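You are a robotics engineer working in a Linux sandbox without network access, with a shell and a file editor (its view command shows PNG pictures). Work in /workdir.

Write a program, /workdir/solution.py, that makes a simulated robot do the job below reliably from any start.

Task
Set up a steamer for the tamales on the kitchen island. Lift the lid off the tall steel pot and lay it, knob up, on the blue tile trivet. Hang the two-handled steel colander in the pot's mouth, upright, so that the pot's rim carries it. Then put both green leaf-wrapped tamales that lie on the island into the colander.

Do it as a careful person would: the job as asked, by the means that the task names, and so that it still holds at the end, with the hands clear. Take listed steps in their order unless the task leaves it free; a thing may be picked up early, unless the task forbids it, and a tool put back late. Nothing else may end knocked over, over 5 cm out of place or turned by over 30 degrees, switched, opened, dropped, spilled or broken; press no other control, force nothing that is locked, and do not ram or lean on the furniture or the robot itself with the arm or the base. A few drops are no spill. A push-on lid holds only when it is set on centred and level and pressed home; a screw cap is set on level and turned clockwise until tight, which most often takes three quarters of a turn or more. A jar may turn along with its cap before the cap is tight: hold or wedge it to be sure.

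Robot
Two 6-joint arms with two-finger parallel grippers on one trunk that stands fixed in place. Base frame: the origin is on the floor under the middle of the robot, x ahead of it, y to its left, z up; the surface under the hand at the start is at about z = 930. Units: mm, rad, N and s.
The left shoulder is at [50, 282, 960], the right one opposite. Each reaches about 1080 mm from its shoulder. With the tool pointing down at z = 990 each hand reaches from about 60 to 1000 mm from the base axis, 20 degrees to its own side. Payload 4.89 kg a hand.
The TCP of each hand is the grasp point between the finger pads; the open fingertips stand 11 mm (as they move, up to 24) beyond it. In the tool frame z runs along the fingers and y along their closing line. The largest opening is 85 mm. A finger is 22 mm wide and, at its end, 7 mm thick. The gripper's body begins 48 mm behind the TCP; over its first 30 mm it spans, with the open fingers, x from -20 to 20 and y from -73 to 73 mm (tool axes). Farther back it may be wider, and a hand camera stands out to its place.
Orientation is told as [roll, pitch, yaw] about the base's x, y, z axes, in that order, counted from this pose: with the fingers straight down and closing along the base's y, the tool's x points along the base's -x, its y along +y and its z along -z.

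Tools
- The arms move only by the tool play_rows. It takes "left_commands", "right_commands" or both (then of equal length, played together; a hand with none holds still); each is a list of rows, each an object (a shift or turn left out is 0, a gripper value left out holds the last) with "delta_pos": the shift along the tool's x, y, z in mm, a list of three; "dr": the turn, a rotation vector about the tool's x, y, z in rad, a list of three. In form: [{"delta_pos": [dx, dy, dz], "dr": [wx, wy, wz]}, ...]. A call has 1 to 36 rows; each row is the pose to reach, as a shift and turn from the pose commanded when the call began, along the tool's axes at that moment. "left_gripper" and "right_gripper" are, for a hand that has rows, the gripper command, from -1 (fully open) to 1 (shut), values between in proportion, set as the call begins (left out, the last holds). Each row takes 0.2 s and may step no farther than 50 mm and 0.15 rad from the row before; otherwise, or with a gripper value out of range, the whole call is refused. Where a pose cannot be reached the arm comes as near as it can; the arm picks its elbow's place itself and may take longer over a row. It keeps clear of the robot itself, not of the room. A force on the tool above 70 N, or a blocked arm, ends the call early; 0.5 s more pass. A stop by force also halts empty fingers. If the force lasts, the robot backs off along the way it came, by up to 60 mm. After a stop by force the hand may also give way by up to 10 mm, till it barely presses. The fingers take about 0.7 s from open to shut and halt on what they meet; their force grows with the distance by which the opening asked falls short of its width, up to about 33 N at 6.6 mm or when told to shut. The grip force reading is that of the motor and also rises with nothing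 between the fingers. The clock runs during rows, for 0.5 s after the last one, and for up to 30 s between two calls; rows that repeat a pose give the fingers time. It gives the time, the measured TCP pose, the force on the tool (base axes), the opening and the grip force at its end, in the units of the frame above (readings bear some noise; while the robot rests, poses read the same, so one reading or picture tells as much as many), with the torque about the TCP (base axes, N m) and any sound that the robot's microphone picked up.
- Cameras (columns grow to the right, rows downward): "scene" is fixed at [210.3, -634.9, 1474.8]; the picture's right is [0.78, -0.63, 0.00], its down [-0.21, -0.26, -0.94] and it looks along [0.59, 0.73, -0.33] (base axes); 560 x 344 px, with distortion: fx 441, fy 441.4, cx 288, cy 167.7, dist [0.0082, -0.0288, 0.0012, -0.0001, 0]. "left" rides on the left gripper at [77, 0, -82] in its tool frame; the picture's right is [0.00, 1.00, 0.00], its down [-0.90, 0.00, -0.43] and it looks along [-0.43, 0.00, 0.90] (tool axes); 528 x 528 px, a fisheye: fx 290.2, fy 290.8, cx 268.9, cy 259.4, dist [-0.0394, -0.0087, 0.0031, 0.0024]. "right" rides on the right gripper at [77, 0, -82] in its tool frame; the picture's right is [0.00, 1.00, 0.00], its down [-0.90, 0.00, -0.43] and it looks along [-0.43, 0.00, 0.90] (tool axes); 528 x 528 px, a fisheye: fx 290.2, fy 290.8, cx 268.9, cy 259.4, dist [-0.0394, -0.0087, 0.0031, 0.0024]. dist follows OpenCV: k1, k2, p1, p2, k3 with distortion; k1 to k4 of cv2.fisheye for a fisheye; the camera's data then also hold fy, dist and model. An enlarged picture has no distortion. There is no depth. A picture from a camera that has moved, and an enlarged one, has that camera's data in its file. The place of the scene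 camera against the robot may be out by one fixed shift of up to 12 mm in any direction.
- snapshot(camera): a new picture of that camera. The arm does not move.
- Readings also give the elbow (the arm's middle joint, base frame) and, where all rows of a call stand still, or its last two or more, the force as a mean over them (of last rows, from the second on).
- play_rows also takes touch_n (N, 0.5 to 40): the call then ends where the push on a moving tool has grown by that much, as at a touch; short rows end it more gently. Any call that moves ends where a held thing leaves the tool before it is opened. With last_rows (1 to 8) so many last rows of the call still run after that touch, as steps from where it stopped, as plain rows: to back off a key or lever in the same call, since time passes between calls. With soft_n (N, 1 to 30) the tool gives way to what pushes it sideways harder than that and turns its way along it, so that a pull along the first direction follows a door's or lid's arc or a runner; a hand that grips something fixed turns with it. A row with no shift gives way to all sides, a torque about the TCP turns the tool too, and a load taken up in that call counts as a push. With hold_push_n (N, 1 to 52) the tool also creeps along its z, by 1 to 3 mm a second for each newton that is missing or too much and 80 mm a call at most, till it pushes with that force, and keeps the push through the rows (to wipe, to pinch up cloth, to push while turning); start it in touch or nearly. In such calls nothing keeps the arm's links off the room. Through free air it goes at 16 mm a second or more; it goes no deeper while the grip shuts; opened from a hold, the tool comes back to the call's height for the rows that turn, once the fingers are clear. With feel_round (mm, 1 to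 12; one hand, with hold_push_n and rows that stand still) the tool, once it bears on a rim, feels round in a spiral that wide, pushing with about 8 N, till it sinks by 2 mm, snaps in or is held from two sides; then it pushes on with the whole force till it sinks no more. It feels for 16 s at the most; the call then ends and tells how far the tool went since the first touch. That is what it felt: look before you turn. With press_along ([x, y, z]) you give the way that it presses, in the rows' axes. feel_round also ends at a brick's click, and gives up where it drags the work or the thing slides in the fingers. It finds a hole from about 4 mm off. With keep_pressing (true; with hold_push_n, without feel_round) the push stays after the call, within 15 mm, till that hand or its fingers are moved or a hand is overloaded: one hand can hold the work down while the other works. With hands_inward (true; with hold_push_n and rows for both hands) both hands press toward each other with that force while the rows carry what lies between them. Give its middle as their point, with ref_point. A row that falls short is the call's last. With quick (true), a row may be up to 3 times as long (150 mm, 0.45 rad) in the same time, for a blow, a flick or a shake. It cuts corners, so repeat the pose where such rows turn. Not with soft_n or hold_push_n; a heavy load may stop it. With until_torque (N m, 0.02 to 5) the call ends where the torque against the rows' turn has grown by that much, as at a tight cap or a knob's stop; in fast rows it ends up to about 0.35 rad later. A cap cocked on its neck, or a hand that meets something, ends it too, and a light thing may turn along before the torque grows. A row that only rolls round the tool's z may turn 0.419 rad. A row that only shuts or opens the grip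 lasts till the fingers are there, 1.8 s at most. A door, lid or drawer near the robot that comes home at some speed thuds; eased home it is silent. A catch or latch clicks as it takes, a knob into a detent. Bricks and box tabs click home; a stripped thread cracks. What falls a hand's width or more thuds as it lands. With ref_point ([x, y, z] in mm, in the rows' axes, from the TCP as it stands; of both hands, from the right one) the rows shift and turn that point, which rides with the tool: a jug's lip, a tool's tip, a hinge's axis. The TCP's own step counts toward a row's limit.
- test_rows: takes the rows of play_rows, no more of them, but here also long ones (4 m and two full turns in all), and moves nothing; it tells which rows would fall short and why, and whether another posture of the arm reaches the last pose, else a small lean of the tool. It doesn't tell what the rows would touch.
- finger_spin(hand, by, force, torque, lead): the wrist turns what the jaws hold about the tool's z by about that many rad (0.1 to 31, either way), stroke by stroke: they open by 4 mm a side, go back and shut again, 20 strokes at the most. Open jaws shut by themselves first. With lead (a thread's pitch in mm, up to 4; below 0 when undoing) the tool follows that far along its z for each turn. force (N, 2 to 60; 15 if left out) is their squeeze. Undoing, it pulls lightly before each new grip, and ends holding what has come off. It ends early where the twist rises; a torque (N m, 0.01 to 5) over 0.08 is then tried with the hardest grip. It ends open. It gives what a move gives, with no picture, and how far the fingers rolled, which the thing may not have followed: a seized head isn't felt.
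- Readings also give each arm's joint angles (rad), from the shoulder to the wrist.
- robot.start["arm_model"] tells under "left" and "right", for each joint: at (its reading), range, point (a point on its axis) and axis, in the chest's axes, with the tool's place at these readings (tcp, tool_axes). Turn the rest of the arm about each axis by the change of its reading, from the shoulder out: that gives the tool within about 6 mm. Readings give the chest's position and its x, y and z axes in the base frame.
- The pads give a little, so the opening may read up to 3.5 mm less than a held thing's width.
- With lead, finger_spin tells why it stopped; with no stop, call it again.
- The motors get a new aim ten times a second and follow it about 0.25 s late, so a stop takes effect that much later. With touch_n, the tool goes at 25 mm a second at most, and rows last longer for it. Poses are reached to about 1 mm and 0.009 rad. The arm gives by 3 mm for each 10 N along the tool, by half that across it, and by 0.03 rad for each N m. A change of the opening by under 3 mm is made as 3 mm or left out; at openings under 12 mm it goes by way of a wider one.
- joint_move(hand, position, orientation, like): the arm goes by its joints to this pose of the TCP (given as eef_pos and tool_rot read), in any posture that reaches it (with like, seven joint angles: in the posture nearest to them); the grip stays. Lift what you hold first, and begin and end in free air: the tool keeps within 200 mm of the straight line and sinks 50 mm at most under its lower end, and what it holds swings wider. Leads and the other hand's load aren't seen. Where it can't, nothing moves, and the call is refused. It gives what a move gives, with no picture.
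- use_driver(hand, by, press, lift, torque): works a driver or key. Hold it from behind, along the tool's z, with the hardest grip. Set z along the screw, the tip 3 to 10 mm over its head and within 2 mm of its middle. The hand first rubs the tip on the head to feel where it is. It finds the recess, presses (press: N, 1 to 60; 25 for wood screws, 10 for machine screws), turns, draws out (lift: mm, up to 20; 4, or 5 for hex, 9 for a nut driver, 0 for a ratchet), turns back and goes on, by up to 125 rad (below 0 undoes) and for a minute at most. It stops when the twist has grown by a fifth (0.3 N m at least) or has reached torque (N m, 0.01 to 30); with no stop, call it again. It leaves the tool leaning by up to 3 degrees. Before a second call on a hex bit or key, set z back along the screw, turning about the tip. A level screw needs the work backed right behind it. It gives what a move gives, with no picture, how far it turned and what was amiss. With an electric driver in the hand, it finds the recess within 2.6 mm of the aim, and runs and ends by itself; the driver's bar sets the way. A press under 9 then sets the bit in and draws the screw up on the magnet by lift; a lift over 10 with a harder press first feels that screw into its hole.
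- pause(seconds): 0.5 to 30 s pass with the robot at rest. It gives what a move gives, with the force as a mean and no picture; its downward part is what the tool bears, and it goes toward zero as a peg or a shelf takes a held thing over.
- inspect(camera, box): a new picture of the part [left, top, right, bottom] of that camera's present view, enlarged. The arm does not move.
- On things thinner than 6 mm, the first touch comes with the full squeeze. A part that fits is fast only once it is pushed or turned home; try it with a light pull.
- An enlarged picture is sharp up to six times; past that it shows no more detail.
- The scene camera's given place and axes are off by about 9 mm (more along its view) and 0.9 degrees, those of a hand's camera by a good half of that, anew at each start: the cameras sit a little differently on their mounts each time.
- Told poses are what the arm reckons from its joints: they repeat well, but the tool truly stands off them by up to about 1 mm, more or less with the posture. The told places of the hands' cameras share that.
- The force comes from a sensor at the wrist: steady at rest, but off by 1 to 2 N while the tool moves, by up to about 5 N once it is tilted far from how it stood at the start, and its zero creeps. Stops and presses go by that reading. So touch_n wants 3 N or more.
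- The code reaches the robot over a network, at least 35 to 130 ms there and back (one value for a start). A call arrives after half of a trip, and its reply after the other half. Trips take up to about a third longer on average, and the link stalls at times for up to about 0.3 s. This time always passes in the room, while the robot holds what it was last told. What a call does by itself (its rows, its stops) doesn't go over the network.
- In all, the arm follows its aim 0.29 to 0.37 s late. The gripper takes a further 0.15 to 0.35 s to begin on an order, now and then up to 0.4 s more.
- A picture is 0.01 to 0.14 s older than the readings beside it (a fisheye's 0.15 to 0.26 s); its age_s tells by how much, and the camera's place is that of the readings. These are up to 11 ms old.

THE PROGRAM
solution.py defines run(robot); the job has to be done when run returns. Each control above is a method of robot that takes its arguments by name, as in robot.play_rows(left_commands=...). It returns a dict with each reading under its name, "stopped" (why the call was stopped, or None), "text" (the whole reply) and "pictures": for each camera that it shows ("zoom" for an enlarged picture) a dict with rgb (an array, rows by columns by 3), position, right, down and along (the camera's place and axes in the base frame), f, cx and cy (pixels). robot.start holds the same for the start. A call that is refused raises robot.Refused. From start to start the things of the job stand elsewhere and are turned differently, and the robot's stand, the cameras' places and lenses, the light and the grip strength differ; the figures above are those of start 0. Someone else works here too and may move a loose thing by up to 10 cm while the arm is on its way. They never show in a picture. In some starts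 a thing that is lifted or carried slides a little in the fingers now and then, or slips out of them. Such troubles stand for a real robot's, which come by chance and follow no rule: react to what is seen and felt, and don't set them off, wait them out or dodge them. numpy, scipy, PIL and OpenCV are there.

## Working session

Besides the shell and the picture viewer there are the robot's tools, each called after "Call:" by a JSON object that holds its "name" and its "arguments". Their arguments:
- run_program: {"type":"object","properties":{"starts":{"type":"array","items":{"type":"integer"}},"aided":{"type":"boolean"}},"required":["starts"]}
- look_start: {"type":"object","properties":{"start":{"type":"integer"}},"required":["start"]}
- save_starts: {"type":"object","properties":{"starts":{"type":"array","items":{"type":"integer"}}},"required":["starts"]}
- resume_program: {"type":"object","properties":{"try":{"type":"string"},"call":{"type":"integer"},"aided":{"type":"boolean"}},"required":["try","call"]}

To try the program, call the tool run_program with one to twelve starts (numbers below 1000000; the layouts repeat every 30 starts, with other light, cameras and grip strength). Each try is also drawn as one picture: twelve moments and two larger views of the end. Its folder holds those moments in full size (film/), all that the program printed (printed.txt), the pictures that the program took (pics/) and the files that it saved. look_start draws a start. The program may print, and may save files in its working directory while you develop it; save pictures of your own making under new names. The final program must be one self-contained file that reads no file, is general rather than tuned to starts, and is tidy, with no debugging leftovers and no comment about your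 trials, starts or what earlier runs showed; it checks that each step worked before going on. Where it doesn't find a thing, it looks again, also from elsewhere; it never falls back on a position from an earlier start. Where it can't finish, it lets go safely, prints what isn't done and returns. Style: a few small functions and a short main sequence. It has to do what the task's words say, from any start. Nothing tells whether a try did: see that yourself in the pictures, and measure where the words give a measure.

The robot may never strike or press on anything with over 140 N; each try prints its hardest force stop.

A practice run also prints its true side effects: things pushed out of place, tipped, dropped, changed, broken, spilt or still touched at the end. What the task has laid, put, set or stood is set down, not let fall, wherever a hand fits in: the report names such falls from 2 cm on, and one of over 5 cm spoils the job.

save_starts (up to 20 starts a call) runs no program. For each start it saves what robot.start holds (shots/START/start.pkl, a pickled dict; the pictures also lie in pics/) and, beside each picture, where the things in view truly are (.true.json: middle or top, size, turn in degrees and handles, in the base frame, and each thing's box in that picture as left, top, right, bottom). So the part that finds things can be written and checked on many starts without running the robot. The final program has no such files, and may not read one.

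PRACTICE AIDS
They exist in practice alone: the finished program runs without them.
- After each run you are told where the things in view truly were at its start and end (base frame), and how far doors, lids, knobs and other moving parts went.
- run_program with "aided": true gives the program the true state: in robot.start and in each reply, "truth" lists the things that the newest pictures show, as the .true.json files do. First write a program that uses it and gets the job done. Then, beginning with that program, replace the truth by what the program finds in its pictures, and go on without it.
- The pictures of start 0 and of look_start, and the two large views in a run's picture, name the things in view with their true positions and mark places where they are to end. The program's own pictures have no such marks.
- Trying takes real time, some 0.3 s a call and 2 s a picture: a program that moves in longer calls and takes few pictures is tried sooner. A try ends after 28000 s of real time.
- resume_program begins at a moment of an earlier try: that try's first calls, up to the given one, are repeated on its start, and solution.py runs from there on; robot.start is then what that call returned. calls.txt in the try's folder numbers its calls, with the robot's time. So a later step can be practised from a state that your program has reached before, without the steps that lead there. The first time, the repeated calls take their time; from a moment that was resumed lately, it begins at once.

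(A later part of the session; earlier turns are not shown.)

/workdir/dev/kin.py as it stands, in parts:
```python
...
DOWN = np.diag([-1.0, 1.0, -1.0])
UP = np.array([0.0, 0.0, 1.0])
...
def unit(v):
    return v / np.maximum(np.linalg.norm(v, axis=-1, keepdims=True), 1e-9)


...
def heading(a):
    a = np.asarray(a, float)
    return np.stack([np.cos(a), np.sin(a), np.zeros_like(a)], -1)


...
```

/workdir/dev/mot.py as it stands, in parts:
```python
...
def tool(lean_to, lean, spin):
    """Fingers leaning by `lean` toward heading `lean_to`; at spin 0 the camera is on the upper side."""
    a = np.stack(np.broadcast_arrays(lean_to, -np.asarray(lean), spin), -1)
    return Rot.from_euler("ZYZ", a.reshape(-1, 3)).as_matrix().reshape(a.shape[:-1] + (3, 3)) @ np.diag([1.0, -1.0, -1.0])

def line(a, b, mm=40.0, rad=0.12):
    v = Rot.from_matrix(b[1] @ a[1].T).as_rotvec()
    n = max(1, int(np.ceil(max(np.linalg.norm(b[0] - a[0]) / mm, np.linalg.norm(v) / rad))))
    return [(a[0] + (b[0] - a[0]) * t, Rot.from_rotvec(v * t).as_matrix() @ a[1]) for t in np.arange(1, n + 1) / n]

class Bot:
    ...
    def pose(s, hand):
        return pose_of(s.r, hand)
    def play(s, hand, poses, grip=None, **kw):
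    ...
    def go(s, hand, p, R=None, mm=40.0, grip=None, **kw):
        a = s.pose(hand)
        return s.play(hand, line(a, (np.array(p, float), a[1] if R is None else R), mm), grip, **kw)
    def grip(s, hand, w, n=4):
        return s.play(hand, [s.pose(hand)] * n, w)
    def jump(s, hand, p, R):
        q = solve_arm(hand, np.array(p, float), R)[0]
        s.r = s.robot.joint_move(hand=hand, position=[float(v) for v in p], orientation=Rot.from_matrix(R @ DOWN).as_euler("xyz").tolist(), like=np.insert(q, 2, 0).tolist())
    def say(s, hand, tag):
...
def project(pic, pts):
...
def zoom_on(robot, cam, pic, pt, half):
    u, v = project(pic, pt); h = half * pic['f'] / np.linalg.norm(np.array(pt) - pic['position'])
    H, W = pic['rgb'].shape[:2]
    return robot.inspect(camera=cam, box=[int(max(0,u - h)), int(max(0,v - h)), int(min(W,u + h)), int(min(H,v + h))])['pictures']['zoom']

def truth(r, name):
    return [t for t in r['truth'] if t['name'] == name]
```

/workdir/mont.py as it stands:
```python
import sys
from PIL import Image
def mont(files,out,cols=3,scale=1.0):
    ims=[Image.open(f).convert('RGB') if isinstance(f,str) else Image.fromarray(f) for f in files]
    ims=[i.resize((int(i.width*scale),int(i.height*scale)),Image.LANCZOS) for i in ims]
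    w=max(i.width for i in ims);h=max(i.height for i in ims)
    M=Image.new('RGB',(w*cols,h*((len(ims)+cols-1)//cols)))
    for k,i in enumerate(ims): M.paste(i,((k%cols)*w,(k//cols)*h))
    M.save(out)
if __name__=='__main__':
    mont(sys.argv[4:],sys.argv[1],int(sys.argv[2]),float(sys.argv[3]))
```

View /tmp/a.png

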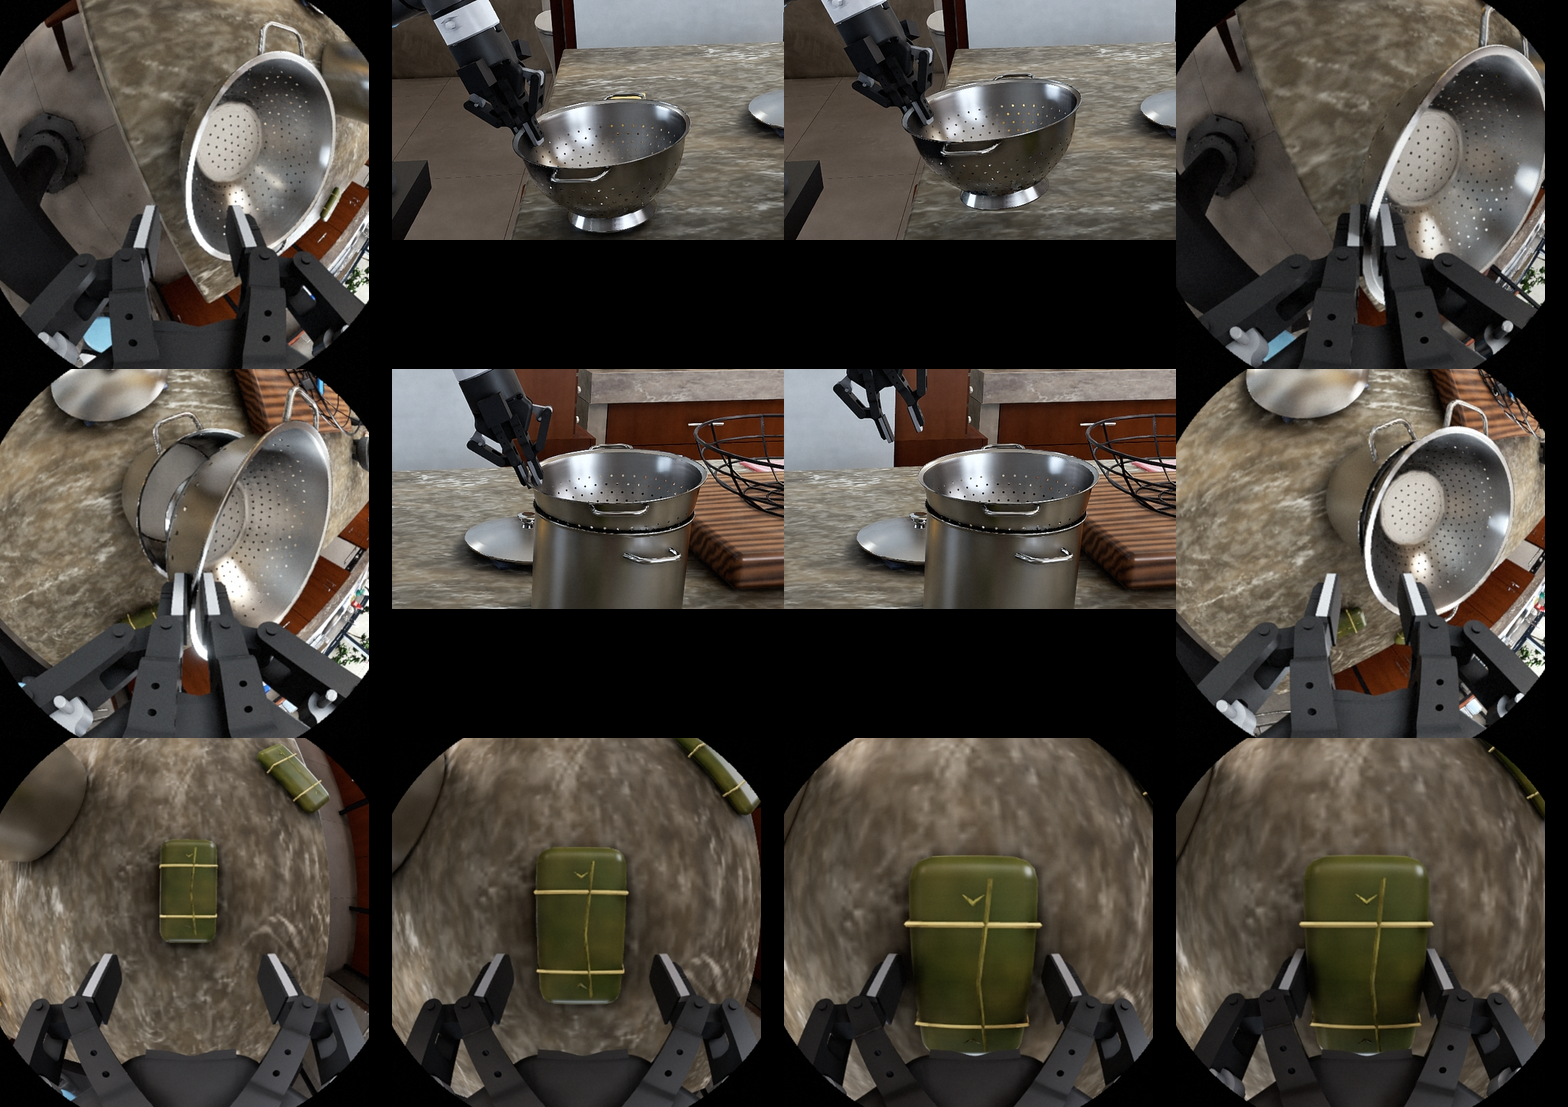

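```bash
cd /workdir; cat > dev/e3.py <<'E'
def run(robot):
    b=Bot(robot); sc=robot.start['pictures']['scene']
    np.set_printoptions(precision=1,suppress=True,linewidth=200)
    def tell(tag):
        t=truth(b.r,'colander')[0]; p,R=b.pose('left')
        print('   ',tag,b.r['clock'],np.array(t['centre'])-p,t['yaw'],t['tilt'],'w',b.r['left_width'],b.r['left_finger_force'],b.r['stopped'])
        return t
    b.go('right',[350,-450,1300],DOWN,grip=85)
    first=True
    for lean,depth in [(25,5),(20,10),(15,10),(15,16),(15,24),(20,24),(20,30)]:
        t=truth(b.r,'colander')[0]
        col=np.array(t['centre']); col[2]=1054
        az=np.radians((t['yaw']+180)%180-90)
        R=tool(az,np.radians(lean),np.pi/2); z=R[:,2]
        g=col-113*heading(az)+depth*z
        print('lean',lean,'depth',depth)
        if first: b.jump('left',g-150*z,R); first=False
        b.go('left',g-70*z,R,grip=40)
        b.go('left',g,R,mm=15)
        tell('before')
        b.grip('left',0,6); tell('grip')
        b.go('left',g+[0,0,40],R,mm=10); tell('lift')
        zoom_on(robot,'scene',sc,g+[0,0,40],90)
        for k in range(3):
            b.play('left',line((g+[0,0,40],R),(g+[100,0,140],R),20)+line((g+[100,0,140],R),(g+[0,0,40],R),20)); tell('swing')
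        robot.snapshot(camera='left')
        b.go('left',g,R,mm=8); b.grip('left',40); b.go('left',g-70*z,R,mm=20)
E
cat dev/kin.py dev/mot.py dev/e3.py > solution.py
```

```text
(no output)
```

Call:
{"name": "run_program", "arguments": {"starts": [12,8], "aided": true}}

```text
start 12: the program ran to its end; ended at 173 s after 86 calls; force stops 0; side effects: none; picture: runs/005_start12/film.png
truly, at the start (base frame, mm): stock pot lid middle [1005.0, 82.0, 1123.0], turned -178.0 degrees; tile trivet middle [850.0, 365.0, 934.0], turned 90.0 degrees; colander middle [552.0, 83.0, 992.0], turned 110.0 degrees; stock pot middle [1005.0, 82.0, 1016.0], turned -178.0 degrees; leaf-wrapped tamal middle [619.0, -166.0, 944.0], turned 168.0 degrees; leaf-wrapped tamal middle [856.0, -204.0, 944.0], turned 145.0 degrees
truly, at the end (base frame, mm): stock pot lid middle [1005.0, 82.0, 1123.0], turned -178.0 degrees; tile trivet middle [850.0, 365.0, 934.0], turned 90.0 degrees; colander middle [564.0, 89.0, 992.0], turned 111.0 degrees; stock pot middle [1005.0, 82.0, 1016.0], turned -178.0 degrees; leaf-wrapped tamal middle [619.0, -166.0, 944.0], turned 168.0 degrees; leaf-wrapped tamal middle [856.0, -204.0, 944.0], turned 145.0 degrees; block of cheese middle [580.0, 405.0, 950.0]
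 ] 110.0 3 w 6.3 20.2 None
    lift 13.3 [109.9  38.6 -47.6] 110.0 5 w 6.3 20.4 None
    swing 17.2 [108.4  39.6 -48.1] 110.0 4 w 6.3 21.0 None
    swing 21.0 [109.4  37.9 -48.6] 110.0 4 w 6.3 20.8 None
    swing 24.8 [109.6  38.6 -48.4] 110.0 4 w 6.3 20.8 None
lean 20 depth 10
    before 32.2 [103.1  38.1 -51.9] 110.0 0 w 39.9 0.1 None
    grip 34.7 [104.   37.  -50.6] 110.0 0 w 6.3 20.5 None
    lift 36.3 [104.1  37.2 -50.1] 110.0 1 w 6.3 20.5 None
    swing 40.2 [104.6  38.5 -49.5] 110.0 1 w 6.3 20.6 None
    swing 44.0 [104.3  37.5 -49.7] 110.0 1 w 6.3 20.5 None
    swing 47.8 [103.8  37.9 -50.9] 110.0 0 w 6.3 20.8 None
lean 15 depth 10
    before 55.6 [103.2  38.1 -51.9] 110.0 0 w 39.9 0.1 None
    grip 58.1 [104.   38.1 -50.6] 110.0 0 w 7.6 19.7 None
    lift 59.7 [ 99.2  36.3 -58.6] 110.0 4 w 6.3 20.1 None
    swing 63.6 [ 99.5  37.1 -58.6] 110.0 4 w 6.3 20.7 None
    swing 67.4 [ 99.4  37.  -58.7] 110.0 4 w 6.3 20.6 None
    swing 71.2 [100.   37.2 -58.7] 110.0 4 w 6.3 20.9 None
lean 15 depth 16
    before 78.8 [103.1  37.9 -45.9] 110.0 0 w 39.9 0.1 None
    grip 81.3 [102.2  38.1 -44.9] 110.0 0 w 5.6 19.5 None
    lift 82.9 [100.6  38.4 -49.5] 110.0 2 w 5.6 19.9 None
    swing 86.8 [100.3  37.9 -48.7] 110.0 2 w 5.6 19.6 None
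    swing 90.6 [100.2  38.4 -49.4] 110.0 2 w 5.6 19.7 None
    swing 94.4 [100.   38.2 -48.9] 110.0 2 w 5.6 19.6 None
lean 15 depth 24
    before 102.2 [100.   36.4 -38.4] 110.0 0 w 39.9 0.1 None
    grip 104.7 [100.   35.3 -37.2] 110.0 0 w 4.3 17.9 None
    lift 106.3 [101.   36.1 -38.4] 110.0 0 w 4.3 18.3 None
    swing 110.2 [100.5  36.  -37.8] 110.0 0 w 5.0 17.5 None
    swing 114.0 [ 99.5  36.9 -38.5] 110.0 1 w 5.0 17.9 None
    swing 117.8 [100.6  35.3 -37.7] 110.0 0 w 5.0 18.3 None
lean 20 depth 24
    before 125.4 [ 97.9  35.4 -39.3] 110.0 0 w 39.9 0.0 None
    grip 128.7 [103.1  36.9 -30.2] 110.0 4 w 5.0 18.1 None
    lift 131.2 [103.4  37.3 -27.3] 110.0 6 w 5.0 18.0 None
    swing 135.0 [102.7  37.7 -28.8] 110.0 5 w 5.0 18.3 None
    swing 138.9 [102.8  36.7 -29.4] 110.0 5 w 5.0 18.1 None
    swing 142.7 [102.6  37.3 -29.4] 110.0 5 w 5.0 18.5 None
lean 20 depth 30
    before 150.3 [ 95.8  36.8 -33.6] 111.0 0 w 39.9 0.0 None
    grip 153.6 [ 99.5  38.8 -25.5] 111.0 4 w 4.0 18.0 None
    lift 155.2 [ 99.5  40.2 -23. ] 111.0 5 w 4.0 18.1 None
    swing 159.9 [100.3  39.6 -23.8] 111.0 4 w 4.0 18.1 None
    swing 163.7 [ 99.8  38.9 -23.8] 111.0 5 w 4.0 18.4 None
    swing 167.6 [100.   39.4 -23.5] 111.0 5 w 4.0 18.6 None

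start 8: the program ran to its end; ended at 178 s after 86 calls; force stops 0; side effects: none; picture: runs/005_start8/film.png
truly, at the start (base frame, mm): stock pot lid middle [885.0, -6.0, 1123.0], turned 10.0 degrees; tile trivet middle [699.0, 318.0, 934.0], turned 4.0 degrees; colander middle [488.0, -37.0, 992.0], turned -88.0 degrees; stock pot middle [885.0, -6.0, 1016.0], turned 10.0 degrees; leaf-wrapped tamal middle [748.0, -312.0, 944.0], turned -96.0 degrees; leaf-wrapped tamal middle [1038.0, -225.0, 944.0], turned 154.0 degrees; block of cheese middle [530.0, 286.0, 950.0]
truly, at the end (base frame, mm): stock pot lid middle [885.0, -6.0, 1123.0], turned 10.0 degrees; tile trivet middle [699.0, 318.0, 934.0], turned 4.0 degrees; colander middle [507.0, -35.0, 992.0], turned -87.0 degrees; stock pot middle [885.0, -6.0, 1016.0], turned 10.0 degrees; leaf-wrapped tamal middle [748.0, -312.0, 944.0], turned -96.0 degrees; leaf-wrapped tamal middle [1038.0, -225.0, 944.0], turned 154.0 degrees; block of cheese middle [530.0, 286.0, 950.0]
6] -88.0 4 w 6.3 25.6 None
    lift 13.2 [116.5   4.6 -47.8] -88.0 4 w 6.3 25.8 None
    swing 17.1 [116.6   4.9 -47.7] -88.0 5 w 6.3 25.9 None
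    swing 21.0 [116.    4.6 -48. ] -88.0 4 w 6.3 26.1 None
    swing 24.8 [115.8   5.  -47.8] -88.0 4 w 6.3 26.0 None
lean 20 depth 10
    before 32.6 [109.4   4.1 -51.7] -88.0 0 w 39.9 0.1 None
    grip 36.1 [110.4   4.  -50.9] -88.0 0 w 6.3 25.4 None
    lift 37.9 [111.4   3.5 -48.9] -88.0 1 w 6.3 26.1 None
    swing 41.8 [111.5   3.7 -49.3] -88.0 1 w 6.3 25.7 None
    swing 45.6 [111.5   3.9 -49.5] -88.0 1 w 6.3 25.9 None
    swing 49.5 [110.8   3.4 -49.5] -88.0 1 w 6.3 26.2 None
lean 15 depth 10
    before 58.0 [110.4   3.6 -51.4] -88.0 0 w 39.9 0.0 None
    grip 60.7 [111.1   3.7 -50.2] -88.0 0 w 7.6 24.3 None
    lift 62.6 [105.8   2.7 -59.6] -88.0 5 w 6.3 25.6 None
    swing 66.5 [106.5   2.7 -58.2] -88.0 4 w 6.3 25.8 None
    swing 70.3 [106.9   3.2 -59.3] -88.0 4 w 6.3 25.3 None
    swing 74.2 [106.8   2.6 -58.3] -88.0 4 w 6.3 25.7 None
lean 15 depth 16
    before 81.9 [108.3   3.7 -46.2] -88.0 0 w 40.3 0.0 None
    grip 84.4 [109.3   3.7 -44.7] -88.0 0 w 5.7 23.8 None
    lift 86.0 [107.4   4.4 -48.3] -88.0 2 w 6.1 23.8 None
    swing 90.0 [107.8   3.8 -47.6] -88.0 2 w 6.1 24.3 None
    swing 93.8 [107.3   3.1 -47.8] -88.0 2 w 6.1 24.3 None
    swing 97.7 [107.4   3.6 -48.3] -88.0 2 w 6.1 24.0 None
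lean 15 depth 24
    before 105.6 [107.6   3.6 -38.8] -88.0 0 w 39.9 0.0 None
    grip 108.1 [107.5   3.5 -37.7] -88.0 0 w 4.4 22.8 None
    lift 109.7 [107.3   3.3 -39.1] -88.0 0 w 4.8 23.2 None
    swing 113.7 [107.    2.8 -37.6] -88.0 0 w 4.8 23.5 None
    swing 117.5 [107.    3.8 -38. ] -88.0 0 w 4.8 23.3 None
    swing 121.3 [107.2   3.7 -38.9] -88.0 0 w 4.8 23.1 None
lean 20 depth 24
    before 129.3 [104.2   2.9 -39.7] -88.0 0 w 39.9 0.0 None
    grip 132.6 [109.3   2.9 -29.4] -88.0 4 w 4.8 22.9 None
    lift 135.1 [109.7   2.4 -27.1] -88.0 6 w 4.8 23.5 None
    swing 139.0 [110.    2.2 -27.6] -88.0 5 w 4.8 23.4 None
    swing 142.9 [109.1   4.  -28.4] -87.0 5 w 4.8 23.4 None
    swing 146.7 [110.    3.3 -29.3] -88.0 5 w 4.8 23.1 None
lean 20 depth 30
    before 154.4 [102.3   3.8 -33.7] -88.0 0 w 39.9 0.1 None
    grip 157.8 [107.2   4.7 -24.7] -88.0 4 w 4.0 23.6 None
    lift 160.5 [108.1   3.7 -22.6] -88.0 5 w 4.0 23.2 None
    swing 164.4 [108.4   2.9 -23.2] -88.0 5 w 4.0 23.7 None
    swing 168.2 [108.4   2.8 -23.6] -88.0 5 w 4.0 23.6 None
    swing 172.1 [107.7   2.8 -24.1] -88.0 5 w 4.0 23.7 None
```

```bash
cd /workdir; python3 - <<'E'
import glob
from PIL import Image
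import numpy as np
from mont import mont
z=sorted(glob.glob('runs/005_start8/pics/*zoom.png')); l=sorted(glob.glob('runs/005_start8/pics/*left.png'))[1:]
ims=[np.array(Image.open(z[i]).convert('RGB'))[:,100:460] for i in (1,3,4,6)]+[np.array(Image.open(l[i]).convert('RGB').crop((180,270,360,450)).resize((344,344),Image.LANCZOS)) for i in (1,3,4,6)]
mont(ims,'/tmp/a.png',4,1)
E
```

```text
(no output)
```

View /tmp/a.png

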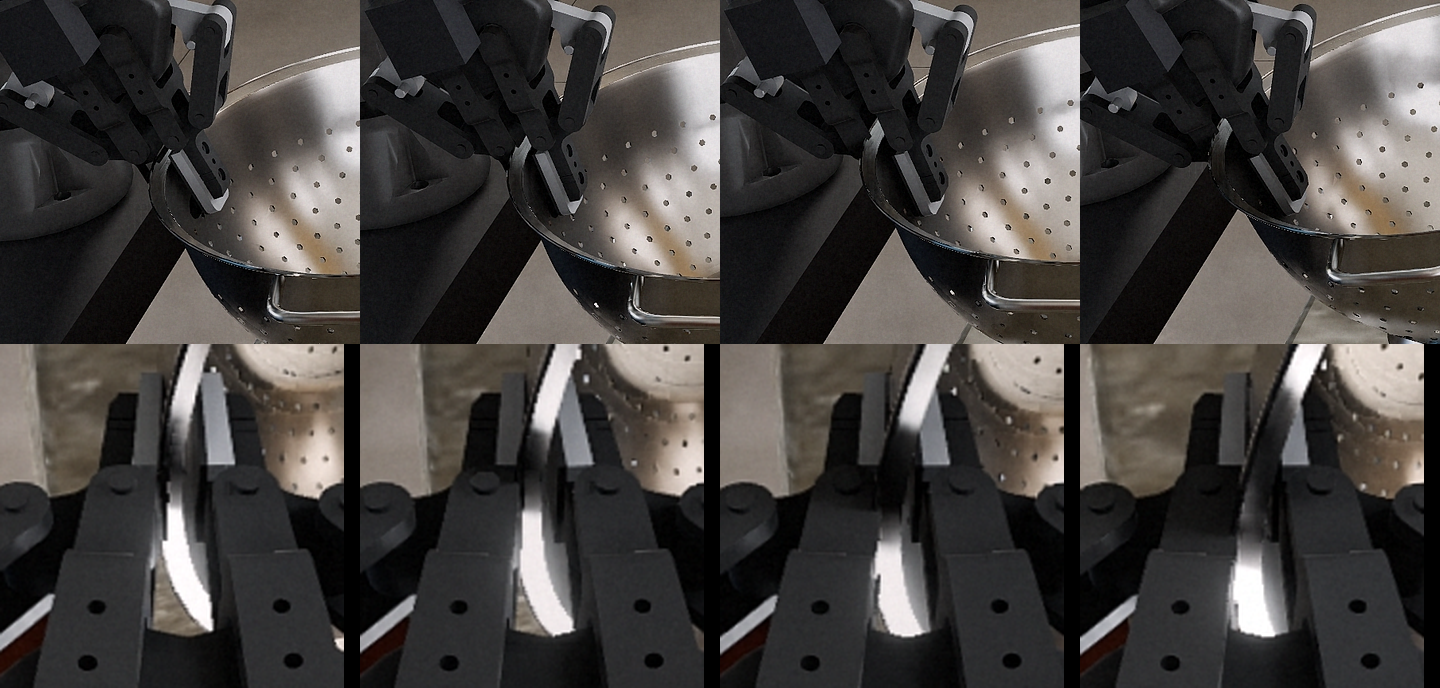

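```bash
cd /workdir; cat dev/kin.py dev/mot.py > dev/lib.py; cat > /tmp/t.py <<'E'
import sys; sys.path.insert(0,'dev')
from lib import *
import pickle
sys.path.insert(0,'.')
from mont import mont
def plane(pic,o,u,v,ur,vr,s=3):
    U,V=np.meshgrid(np.arange(ur[0],ur[1],1/s),np.arange(vr[0],vr[1],1/s))
    uv=project(pic,o+U[...,None]*u+V[...,None]*v).astype(np.float32)
    im=cv2.remap(pic['rgb'],uv[...,0],uv[...,1],cv2.INTER_CUBIC)
    im=(255*(im/255.)**0.6).astype(np.uint8)
    for a in range(ur[0],ur[1],20):
        cv2.line(im,((a-ur[0])*s,0),((a-ur[0])*s,im.shape[0]),(0,255,0) if a else (255,0,0),1); cv2.putText(im,str(a),((a-ur[0])*s+2,10),0,0.35,(255,0,0))
    for a in range(vr[0],vr[1],20):
        cv2.line(im,(0,(a-vr[0])*s),(im.shape[1],(a-vr[0])*s),(0,255,0) if a else (255,0,0),1); cv2.putText(im,str(a),(2,(a-vr[0])*s+10),0,0.35,(255,0,0))
    return im
P=pickle.load(open('runs/003_start19/prof.pkl','rb'))
ims=[]
(p,R),w,pic=P[0]; ims.append(plane(pic,p,R[:,0],R[:,2],(-80,120),(-180,40),2))
for k in (1,2,3):
    (p,R),w,pic=P[k]; ims.append(plane(pic,p,R[:,1],R[:,2],(-100,100),(-180,40),2))
mont(ims,'/tmp/a.png',4)
Z=pickle.load(open('runs/002_start12/zooms.pkl','rb'))
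ims=[]
for k,c,vr in (('col',[552,83,1055.],(-40,160)),('lid',[1005,82,1102.],(-80,80))):
    pic=Z[k]; d=unit((np.array(c)-pic['position'])*[1,1,0]); ims.append(plane(pic,np.array(c),np.cross(d,UP),-UP,(-140,140),vr,3))
mont(ims,'/tmp/b.png',2)
E
python3 /tmp/t.py
```

```text
(no output)
```

View /tmp/a.png

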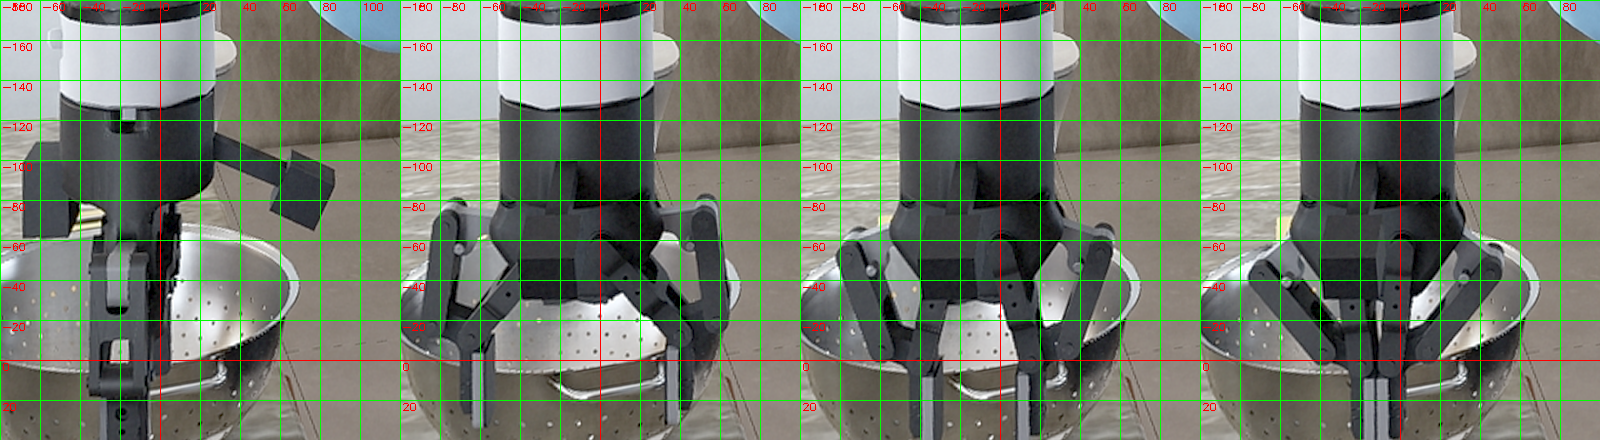

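View /tmp/b.png

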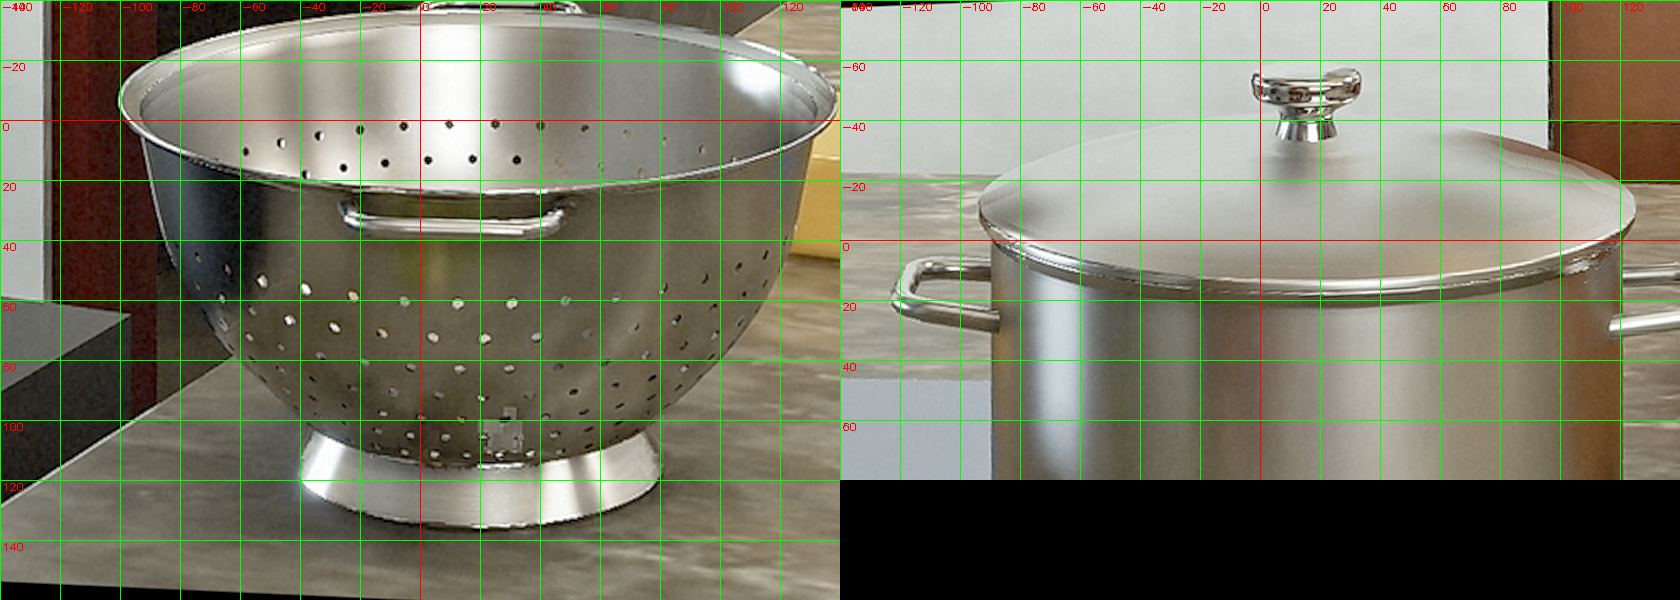

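```bash
cd /workdir; cat > dev/e4.py <<'E'
def run(robot):
    b=Bot(robot)
    np.set_printoptions(precision=1,suppress=True,linewidth=200)
    t=min(truth(b.r,'leaf-wrapped tamal'),key=lambda t:t['centre'][0]); c=np.array(t['centre']); az=np.radians((t['yaw']+90)%180-90)
    R=tool(az,0.5,0); z=R[:,2]; g=np.array([c[0],c[1],951.])-3*z*[1,1,0]
    b.jump('right',g-150*z,R); b.go('right',g-50*z,R); b.go('right',g,R,mm=10)
    hard=c[0]<600
    for w in (69,67,66,65,64,63)+((61,58,50,0) if hard else ()):
        b.grip('right',w,6); r=b.r; a=(r['right_width'],r['right_finger_force'])
        b.go('right',g+[0,0,12],R,mm=6); b.grip('right',None,3); r=b.r
        t=min(truth(b.r,'leaf-wrapped tamal'),key=lambda t:t['centre'][0])
        print(w,a,r['right_width'],r['right_finger_force'],r['right_mean force'],t['centre'],t['size'],t['tilt'],r['stopped'])
        b.go('right',g,R,mm=6); b.grip('right',85)
    b.go('right',g-80*z,R); robot.snapshot(camera='right')
E
cat dev/lib.py dev/e4.py > solution.py
```

```text
(no output)
```

Call:
{"name": "run_program", "arguments": {"starts": [12,13], "aided": true}}

```text
start 12: the program ran to its end; ended at 55 s after 35 calls; force stops 0; side effects: none; picture: runs/006_start12/film.png
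truly, at the start (base frame, mm): stock pot lid middle [1005.0, 82.0, 1123.0], turned -178.0 degrees; tile trivet middle [850.0, 365.0, 934.0], turned 90.0 degrees; colander middle [552.0, 83.0, 992.0], turned 110.0 degrees; stock pot middle [1005.0, 82.0, 1016.0], turned -178.0 degrees; leaf-wrapped tamal middle [619.0, -166.0, 944.0], turned 168.0 degrees; leaf-wrapped tamal middle [856.0, -204.0, 944.0], turned 145.0 degrees
truly, at the end (base frame, mm): stock pot lid middle [1005.0, 82.0, 1123.0], turned -178.0 degrees; tile trivet middle [850.0, 365.0, 934.0], turned 90.0 degrees; colander middle [552.0, 83.0, 992.0], turned 110.0 degrees; stock pot middle [1005.0, 82.0, 1016.0], turned -178.0 degrees; leaf-wrapped tamal middle [622.0, -167.0, 944.0], turned 168.0 degrees; leaf-wrapped tamal middle [856.0, -204.0, 944.0], turned 145.0 degrees
69 (69.6, 0.6) 69.6 0.6 [0.2, -1.68, 0.14] [619.0, -165.0, 944.0] [130.0, 70.0, 28.0] 0 None
67 (68.6, 0.3) 68.0 1.8 [0.14, -1.6, 0.98] [620.0, -166.0, 944.0] [130.0, 70.0, 28.0] 0 stopped in row 3 (right hand): the held thing left the tool; the commanded pose is now the measured one
66 (70.0, 0.0) 66.0 2.2 [-0.1, -1.66, -0.66] [620.0, -167.0, 955.0] [130.0, 70.0, 28.0] 0 None
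65 (67.7, 1.1) 65.3 3.5 [0.34, -2.07, -0.99] [621.0, -166.0, 956.0] [130.0, 70.0, 28.0] 0 None
64 (66.3, 16.9) 65.7 3.1 [0.79, -1.93, -0.7] [621.0, -167.0, 955.0] [130.0, 70.0, 28.0] 0 None
63 (64.4, 4.8) 64.4 4.9 [0.0, -1.94, -0.84] [622.0, -166.0, 956.0] [130.0, 70.0, 28.0] 0 None

start 13: the program ran to its end; ended at 90 s after 55 calls; force stops 0; side effects: tamal broken; picture: runs/006_start13/film.png
truly, at the start (base frame, mm): stock pot lid middle [850.0, 158.0, 1123.0], turned 178.0 degrees; tile trivet middle [837.0, 445.0, 934.0], turned 133.0 degrees; colander middle [513.0, 209.0, 992.0], turned 90.0 degrees; stock pot middle [850.0, 158.0, 1016.0], turned 178.0 degrees; leaf-wrapped tamal middle [552.0, -155.0, 944.0], turned 2.0 degrees; leaf-wrapped tamal middle [740.0, -188.0, 944.0], turned 12.0 degrees
truly, at the end (base frame, mm): stock pot lid middle [850.0, 158.0, 1123.0], turned 178.0 degrees; tile trivet middle [837.0, 445.0, 934.0], turned 133.0 degrees; colander middle [513.0, 209.0, 992.0], turned 90.0 degrees; stock pot middle [850.0, 158.0, 1016.0], turned 178.0 degrees; leaf-wrapped tamal middle [556.0, -155.0, 944.0], turned 2.0 degrees; leaf-wrapped tamal middle [740.0, -188.0, 944.0], turned 12.0 degrees
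69 (69.6, 0.0) 69.6 0.8 [-0.31, 0.66, 0.49] [552.0, -155.0, 944.0] [130.0, 70.0, 28.0] 0 None
67 (68.2, 2.2) 67.9 1.5 [0.08, 0.42, -1.57] [552.0, -155.0, 955.0] [130.0, 70.0, 28.0] 1 None
66 (67.5, 3.4) 67.5 3.0 [-0.3, -0.14, -1.48] [552.0, -154.0, 957.0] [130.0, 70.0, 28.0] 1 None
65 (67.2, 4.7) 66.8 3.4 [0.57, 0.57, -1.51] [552.0, -155.0, 955.0] [130.0, 70.0, 28.0] 1 None
64 (66.5, 5.6) 66.5 5.1 [-0.03, 0.82, -1.35] [553.0, -155.0, 954.0] [130.0, 70.0, 28.0] 0 None
63 (66.1, 6.7) 66.1 6.1 [-0.01, 0.74, -1.36] [554.0, -155.0, 956.0] [130.0, 70.0, 28.0] 0 None
61 (65.1, 11.3) 64.8 11.2 [0.05, 0.43, -1.18] [554.0, -154.0, 955.0] [130.0, 70.0, 28.0] 1 None
58 (64.0, 13.8) 64.0 13.4 [-0.11, 0.34, -1.35] [555.0, -155.0, 954.0] [130.0, 70.0, 28.0] 1 None
50 (58.8, 20.0) 56.7 19.7 [-0.38, 0.43, -1.47] [556.0, -155.0, 953.0] [130.0, 70.0, 28.0] 1 None
0 (54.9, 23.3) 54.9 22.0 [-0.11, 1.29, -1.28] [556.0, -155.0, 950.0] [130.0, 70.0, 28.0] 1 None
```

```bash
cd /workdir
cat > dev/p_0head.py <<'E'
"""Set up a steamer: lid onto the trivet, colander into the pot, both tamales into the colander.

Lengths are in mm, angles in rad. A pose is a pair (place, axes) in the base frame.
"""
from collections import namedtuple

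import cv2
import numpy as np
from scipy.optimize import least_squares
from scipy.spatial.transform import Rotation

TABLE = 930.0
UP = np.array([0.0, 0.0, 1.0])
DOWN = np.diag([-1.0, 1.0, -1.0])
OPEN = 85.0
SIDE = {"left": 1.0, "right": -1.0}

# A thing is placed by the middle of its knob (lid), of its rim (pot, colander) or of its body.
Thing = namedtuple("Thing", "kind at axes")
STANDS = {"pot": 172.0, "lid": 48.0, "colander": 125.0, "tamal": 14.0, "trivet": 8.0, "block": 20.0}
LID_OVER_POT, COLANDER_OVER_POT = 42.0, 48.0
SECTIONS = {
    "pot": [(0, -170), (104, -170), (104, -27), (138, -27), (104, -27), (104, 0), (109, 0)],
    "lid": [(110, -42), (60, -27), (10, -20), (18, 6), (0, 6)],
    "colander": [(0, -101), (51, -101), (74, -88), (91, -68), (102, -48), (107, -28), (111, 0), (118, 0),
                 (118, -8), (148, -8)],
    "tamal": [(70, -14), (70, 14), (0, 14)],
    "trivet": [(120, 0), (0, 0)],
    "block": [(62, -20), (62, 20), (0, 20)],
}


class Stuck(Exception):
    """A step can't go on as planned."""


# ---------------------------------------------------------------- geometry

def unit(v):
    return v / np.maximum(np.linalg.norm(v, axis=-1, keepdims=True), 1e-9)


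def dot(a, b):
    return (a * b).sum(-1)


def apply(axes, v):
    return (axes @ np.asarray(v, float)[..., None])[..., 0]


def heading(angle):
    return np.stack([np.cos(angle), np.sin(angle), np.zeros_like(angle)], -1)


def euler(order, *angles):
    """Rotations about the moving axes named in `order`, for whole arrays of angles."""
    a = np.stack(np.broadcast_arrays(*angles), -1).astype(float)
    return Rotation.from_euler(order, a.reshape(-1, len(order))).as_matrix().reshape(a.shape[:-1] + (3, 3))


def leaning(toward, lean, spin=0.0, roll=0.0):
    """Tool axes with the fingers leaning toward a heading; with no spin the camera is on the upper side."""
    return euler("ZYZ", toward, -np.asarray(lean), np.pi + np.asarray(spin)) @ euler("X", roll) @ DOWN


def grid(*values):
    return [g.ravel() for g in np.meshgrid(*values, indexing="ij")]


def degrees(start, stop, step):
    return np.radians(np.arange(start, stop + 1e-6, step))


def gap(a, b):
    return float(np.linalg.norm((a - b)[:2]))


def tilt(thing):
    return float(np.arccos(np.clip(thing.axes[2, 2], -1, 1)))


E
cat > dev/p_1arm.py <<'E'
# ---------------------------------------------------------------- the arms' reach and clearance

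BASE = np.array([60.0, 420.0, 960.0])
UPPER, FORE, OFFSET, WRIST, HAND = 425.0, 392.0, 134.0, 100.0, 242.0
LOW = np.array([-2.96, -1.65, 0.03, -1.15, 0.3, -3.054])
HIGH = np.array([2.96, 1.95, 2.6, 4.76, 2.84, 3.054])


def joints_for(hand, p, R):
    """Joint angles (elbow up) for tool poses, and the reach that is to spare. The right arm mirrors the left."""
    mirror = np.array([1.0, SIDE[hand], 1.0])
    x, z = R[..., 0] * mirror, R[..., 2] * mirror
    wrist = p * mirror - HAND * z - BASE
    aside = np.arcsin(np.minimum(OFFSET / np.hypot(wrist[..., 0], wrist[..., 1]), 1))
    plane = np.arctan2(wrist[..., 1], wrist[..., 0]) + aside
    ahead, across = heading(plane), heading(plane + np.pi / 2)
    link = unit(np.cross(z, across))
    out, high = dot(wrist - WRIST * link, ahead), (wrist - WRIST * link)[..., 2]
    span = np.hypot(out, high)
    bend = np.arccos(np.clip((span ** 2 - UPPER ** 2 - FORE ** 2) / (2 * UPPER * FORE), -1, 1))
    swing = np.arctan2(out, high) - np.arctan2(FORE * np.sin(bend), UPPER + FORE * np.cos(bend))
    pitch = swing + bend + np.arctan2(link[..., 2], dot(link, ahead))
    side = np.arccos(np.clip(-dot(z, across), -1, 1))
    spin = np.arctan2(-dot(x, np.cross(link, z)), -dot(x, link))
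    return np.stack([-plane, swing, bend, pitch, side, spin], -1), UPPER + FORE - span


def posture(hand, q):
    """The tool's pose at joint angles, and the corners of the arm from the shoulder to the wrist."""
    mirror = np.array([1.0, SIDE[hand], 1.0])
    plane, swing, bend, pitch, side, spin = np.moveaxis(q, -1, 0)
    across = heading(np.pi / 2 - plane)
    elbow = BASE + UPPER * euler("ZY", -plane, swing)[..., 2]
    end = elbow + FORE * euler("ZY", -plane, swing + bend)[..., 2]
    frame = euler("ZY", -plane, swing + bend - pitch)
    R = frame @ euler("XZ", side - np.pi / 2, spin) @ DOWN
    knuckle, link = end - OFFSET * across, frame[..., 0]
    corners = [BASE - 138 * across, elbow - 138 * across, elbow, end, end + 15 * across,
               knuckle, knuckle - 20 * link, knuckle + WRIST * link]
    p = corners[-1] + HAND * R[..., 2]
    return p * mirror, mirror[:, None] * R * mirror, np.stack(corners, -2) * mirror


def fingertip(opening):
    return 24.0 - 13.0 * (opening / OPEN) ** 2


def finger_balls(opening):
    """Balls (x, y, z, radius in the tool's frame) that cover both fingers."""
    y, z = opening / 2, fingertip(opening)
    root, knee = np.array([0, y + 14, z - 45, 17]), np.array([0, 52 + 0.12 * opening, -72 - 0.2 * opening, 16])
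    one = np.array([(6, y + 4, z - 4, 5), (-6, y + 4, z - 4, 5), (0, y + 5, z - 20, 11), root, (root + knee) / 2, knee])
    return np.vstack([one, one * [1, -1, 1, 1]])


BODY_BALLS = np.array([(0, 0, -70, 24), (0, 22, -80, 22), (0, -22, -80, 22), (84, 0, -102, 25), (55, 0, -117, 10)]
                      + [(0, 0, z, 40) for z in range(-115, -280, -26)]
                      + [(-47, y, z, 11) for y in (-7, 7) for z in (-88, -104, -120)], float)
LINK_BALLS = [(0, t, 56) for t in (0.45, 0.6, 0.75, 0.9)] + [(1, t, 64) for t in (0, 0.5, 1)] \
    + [(2, t, 46) for t in np.arange(0.14, 1, 0.14)] + [(k, t, 46) for k in (4, 6) for t in (0, 0.5, 1)]


def placed(balls, p, R):
    """Balls that ride with a pose, in the frame in which that pose is given."""
    centres = p[..., None, :] + balls[:, :3] @ np.swapaxes(R, -1, -2)
    return np.concatenate([centres, np.broadcast_to(balls[:, 3:], centres.shape[:-1] + (1,))], -1)


def arm_balls(hand, q):
    p, R, corners = posture(hand, q)
    first, part, radius = (np.array(v) for v in zip(*LINK_BALLS))
    centres = corners[..., first, :] * (1 - part[:, None]) + corners[..., first + 1, :] * part[:, None]
    links = np.concatenate([centres, np.broadcast_to(radius[:, None], centres.shape[:-1] + (1,))], -1)
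    return np.concatenate([links, placed(BODY_BALLS, p, R)], -2)


def distance_map(section):
    sheet = np.ones((800, 400), np.uint8)
    cv2.polylines(sheet, [np.array(section, np.int32) + np.array([0, 400], np.int32)], False, 0)
    return cv2.distanceTransform(sheet, cv2.DIST_L2, cv2.DIST_MASK_PRECISE)


DISTANCE = {kind: distance_map(section) for kind, section in SECTIONS.items()}


def clearance(balls, things):
    """The least distance from balls to things, each taken as its section turned about its axis."""
    least = np.full(balls.shape[:-2], 200.0)
    for thing in things:
        v = (balls[..., :3] - thing.at) @ thing.axes
        rows = np.clip(v[..., 2] + 400.5, 0, 799).astype(int)
        cols = np.minimum(np.hypot(v[..., 0], v[..., 1]) + 0.5, 399).astype(int)
        least = np.minimum(least, (DISTANCE[thing.kind][rows, cols] - balls[..., 3]).min(-1))
    return least


def room(hand, p, R, opening, things):
    """The least margin of paths (poses along the last axis) to the reach, the joints' ends and the things."""
    q, spare = joints_for(hand, p, R)
    margin = np.minimum(spare - 3, 300 * (np.minimum(q - LOW, HIGH - q).min(-1) - 0.03)).min(-1)
    margin[np.abs(np.diff(q, axis=-2)).max((-1, -2)) > 1.5] = -100
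    ok = margin > 0
    arm, fingers = arm_balls(hand, q[ok]), placed(finger_balls(opening), p[ok], R[ok])
    free = np.minimum(clearance(np.concatenate([arm, fingers], -2), things) - 2,
                      (arm[..., 2] - arm[..., 3]).min(-1) - TABLE - 5)
    margin[ok] = np.minimum(margin[ok], free.min(-1))
    return margin


E
cat > /tmp/t.py <<'E'
exec(open('dev/p_0head.py').read()+open('dev/p_1arm.py').read())
np.set_printoptions(precision=3,suppress=True,linewidth=150)
R=Rotation.from_euler('xyz',[0.002, 0.962, 2.632]).as_matrix()@DOWN; p=np.array([902.6,113.5,1208.9])
q,s=joints_for('left',p,R); print(q, posture('left',q)[0]-p, abs(posture('left',q)[1]-R).max())
for h in SIDE:
    R=leaning(0.3,0.7,1.0,0.1); p=np.array([700,-100,1100.]); q,s=joints_for(h,p,R); a=posture(h,q); print(q,a[0]-p,abs(a[1]-R).max())
print(leaning(0,0.5)); print(leaning(0,0,np.pi/2))
E
python3 /tmp/t.py
```

```text
[0.111 0.596 1.087 2.606 1.245 2.905] [0. 0. 0.] 2.220446049250313e-16
[ 0.683  0.632  1.155  2.34   2.162 -1.35 ] [-0.  0. -0.] 3.3306690738754696e-16
[0.292 0.262 1.757 2.804 1.619 2.134] [0. 0. 0.] 2.220446049250313e-16
[[ 0.878 -0.     0.479]
 [-0.    -1.    -0.   ]
 [ 0.479 -0.    -0.878]]
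[[ 0.  1.  0.]
 [ 1. -0.  0.]
 [ 0.  0. -1.]]
```

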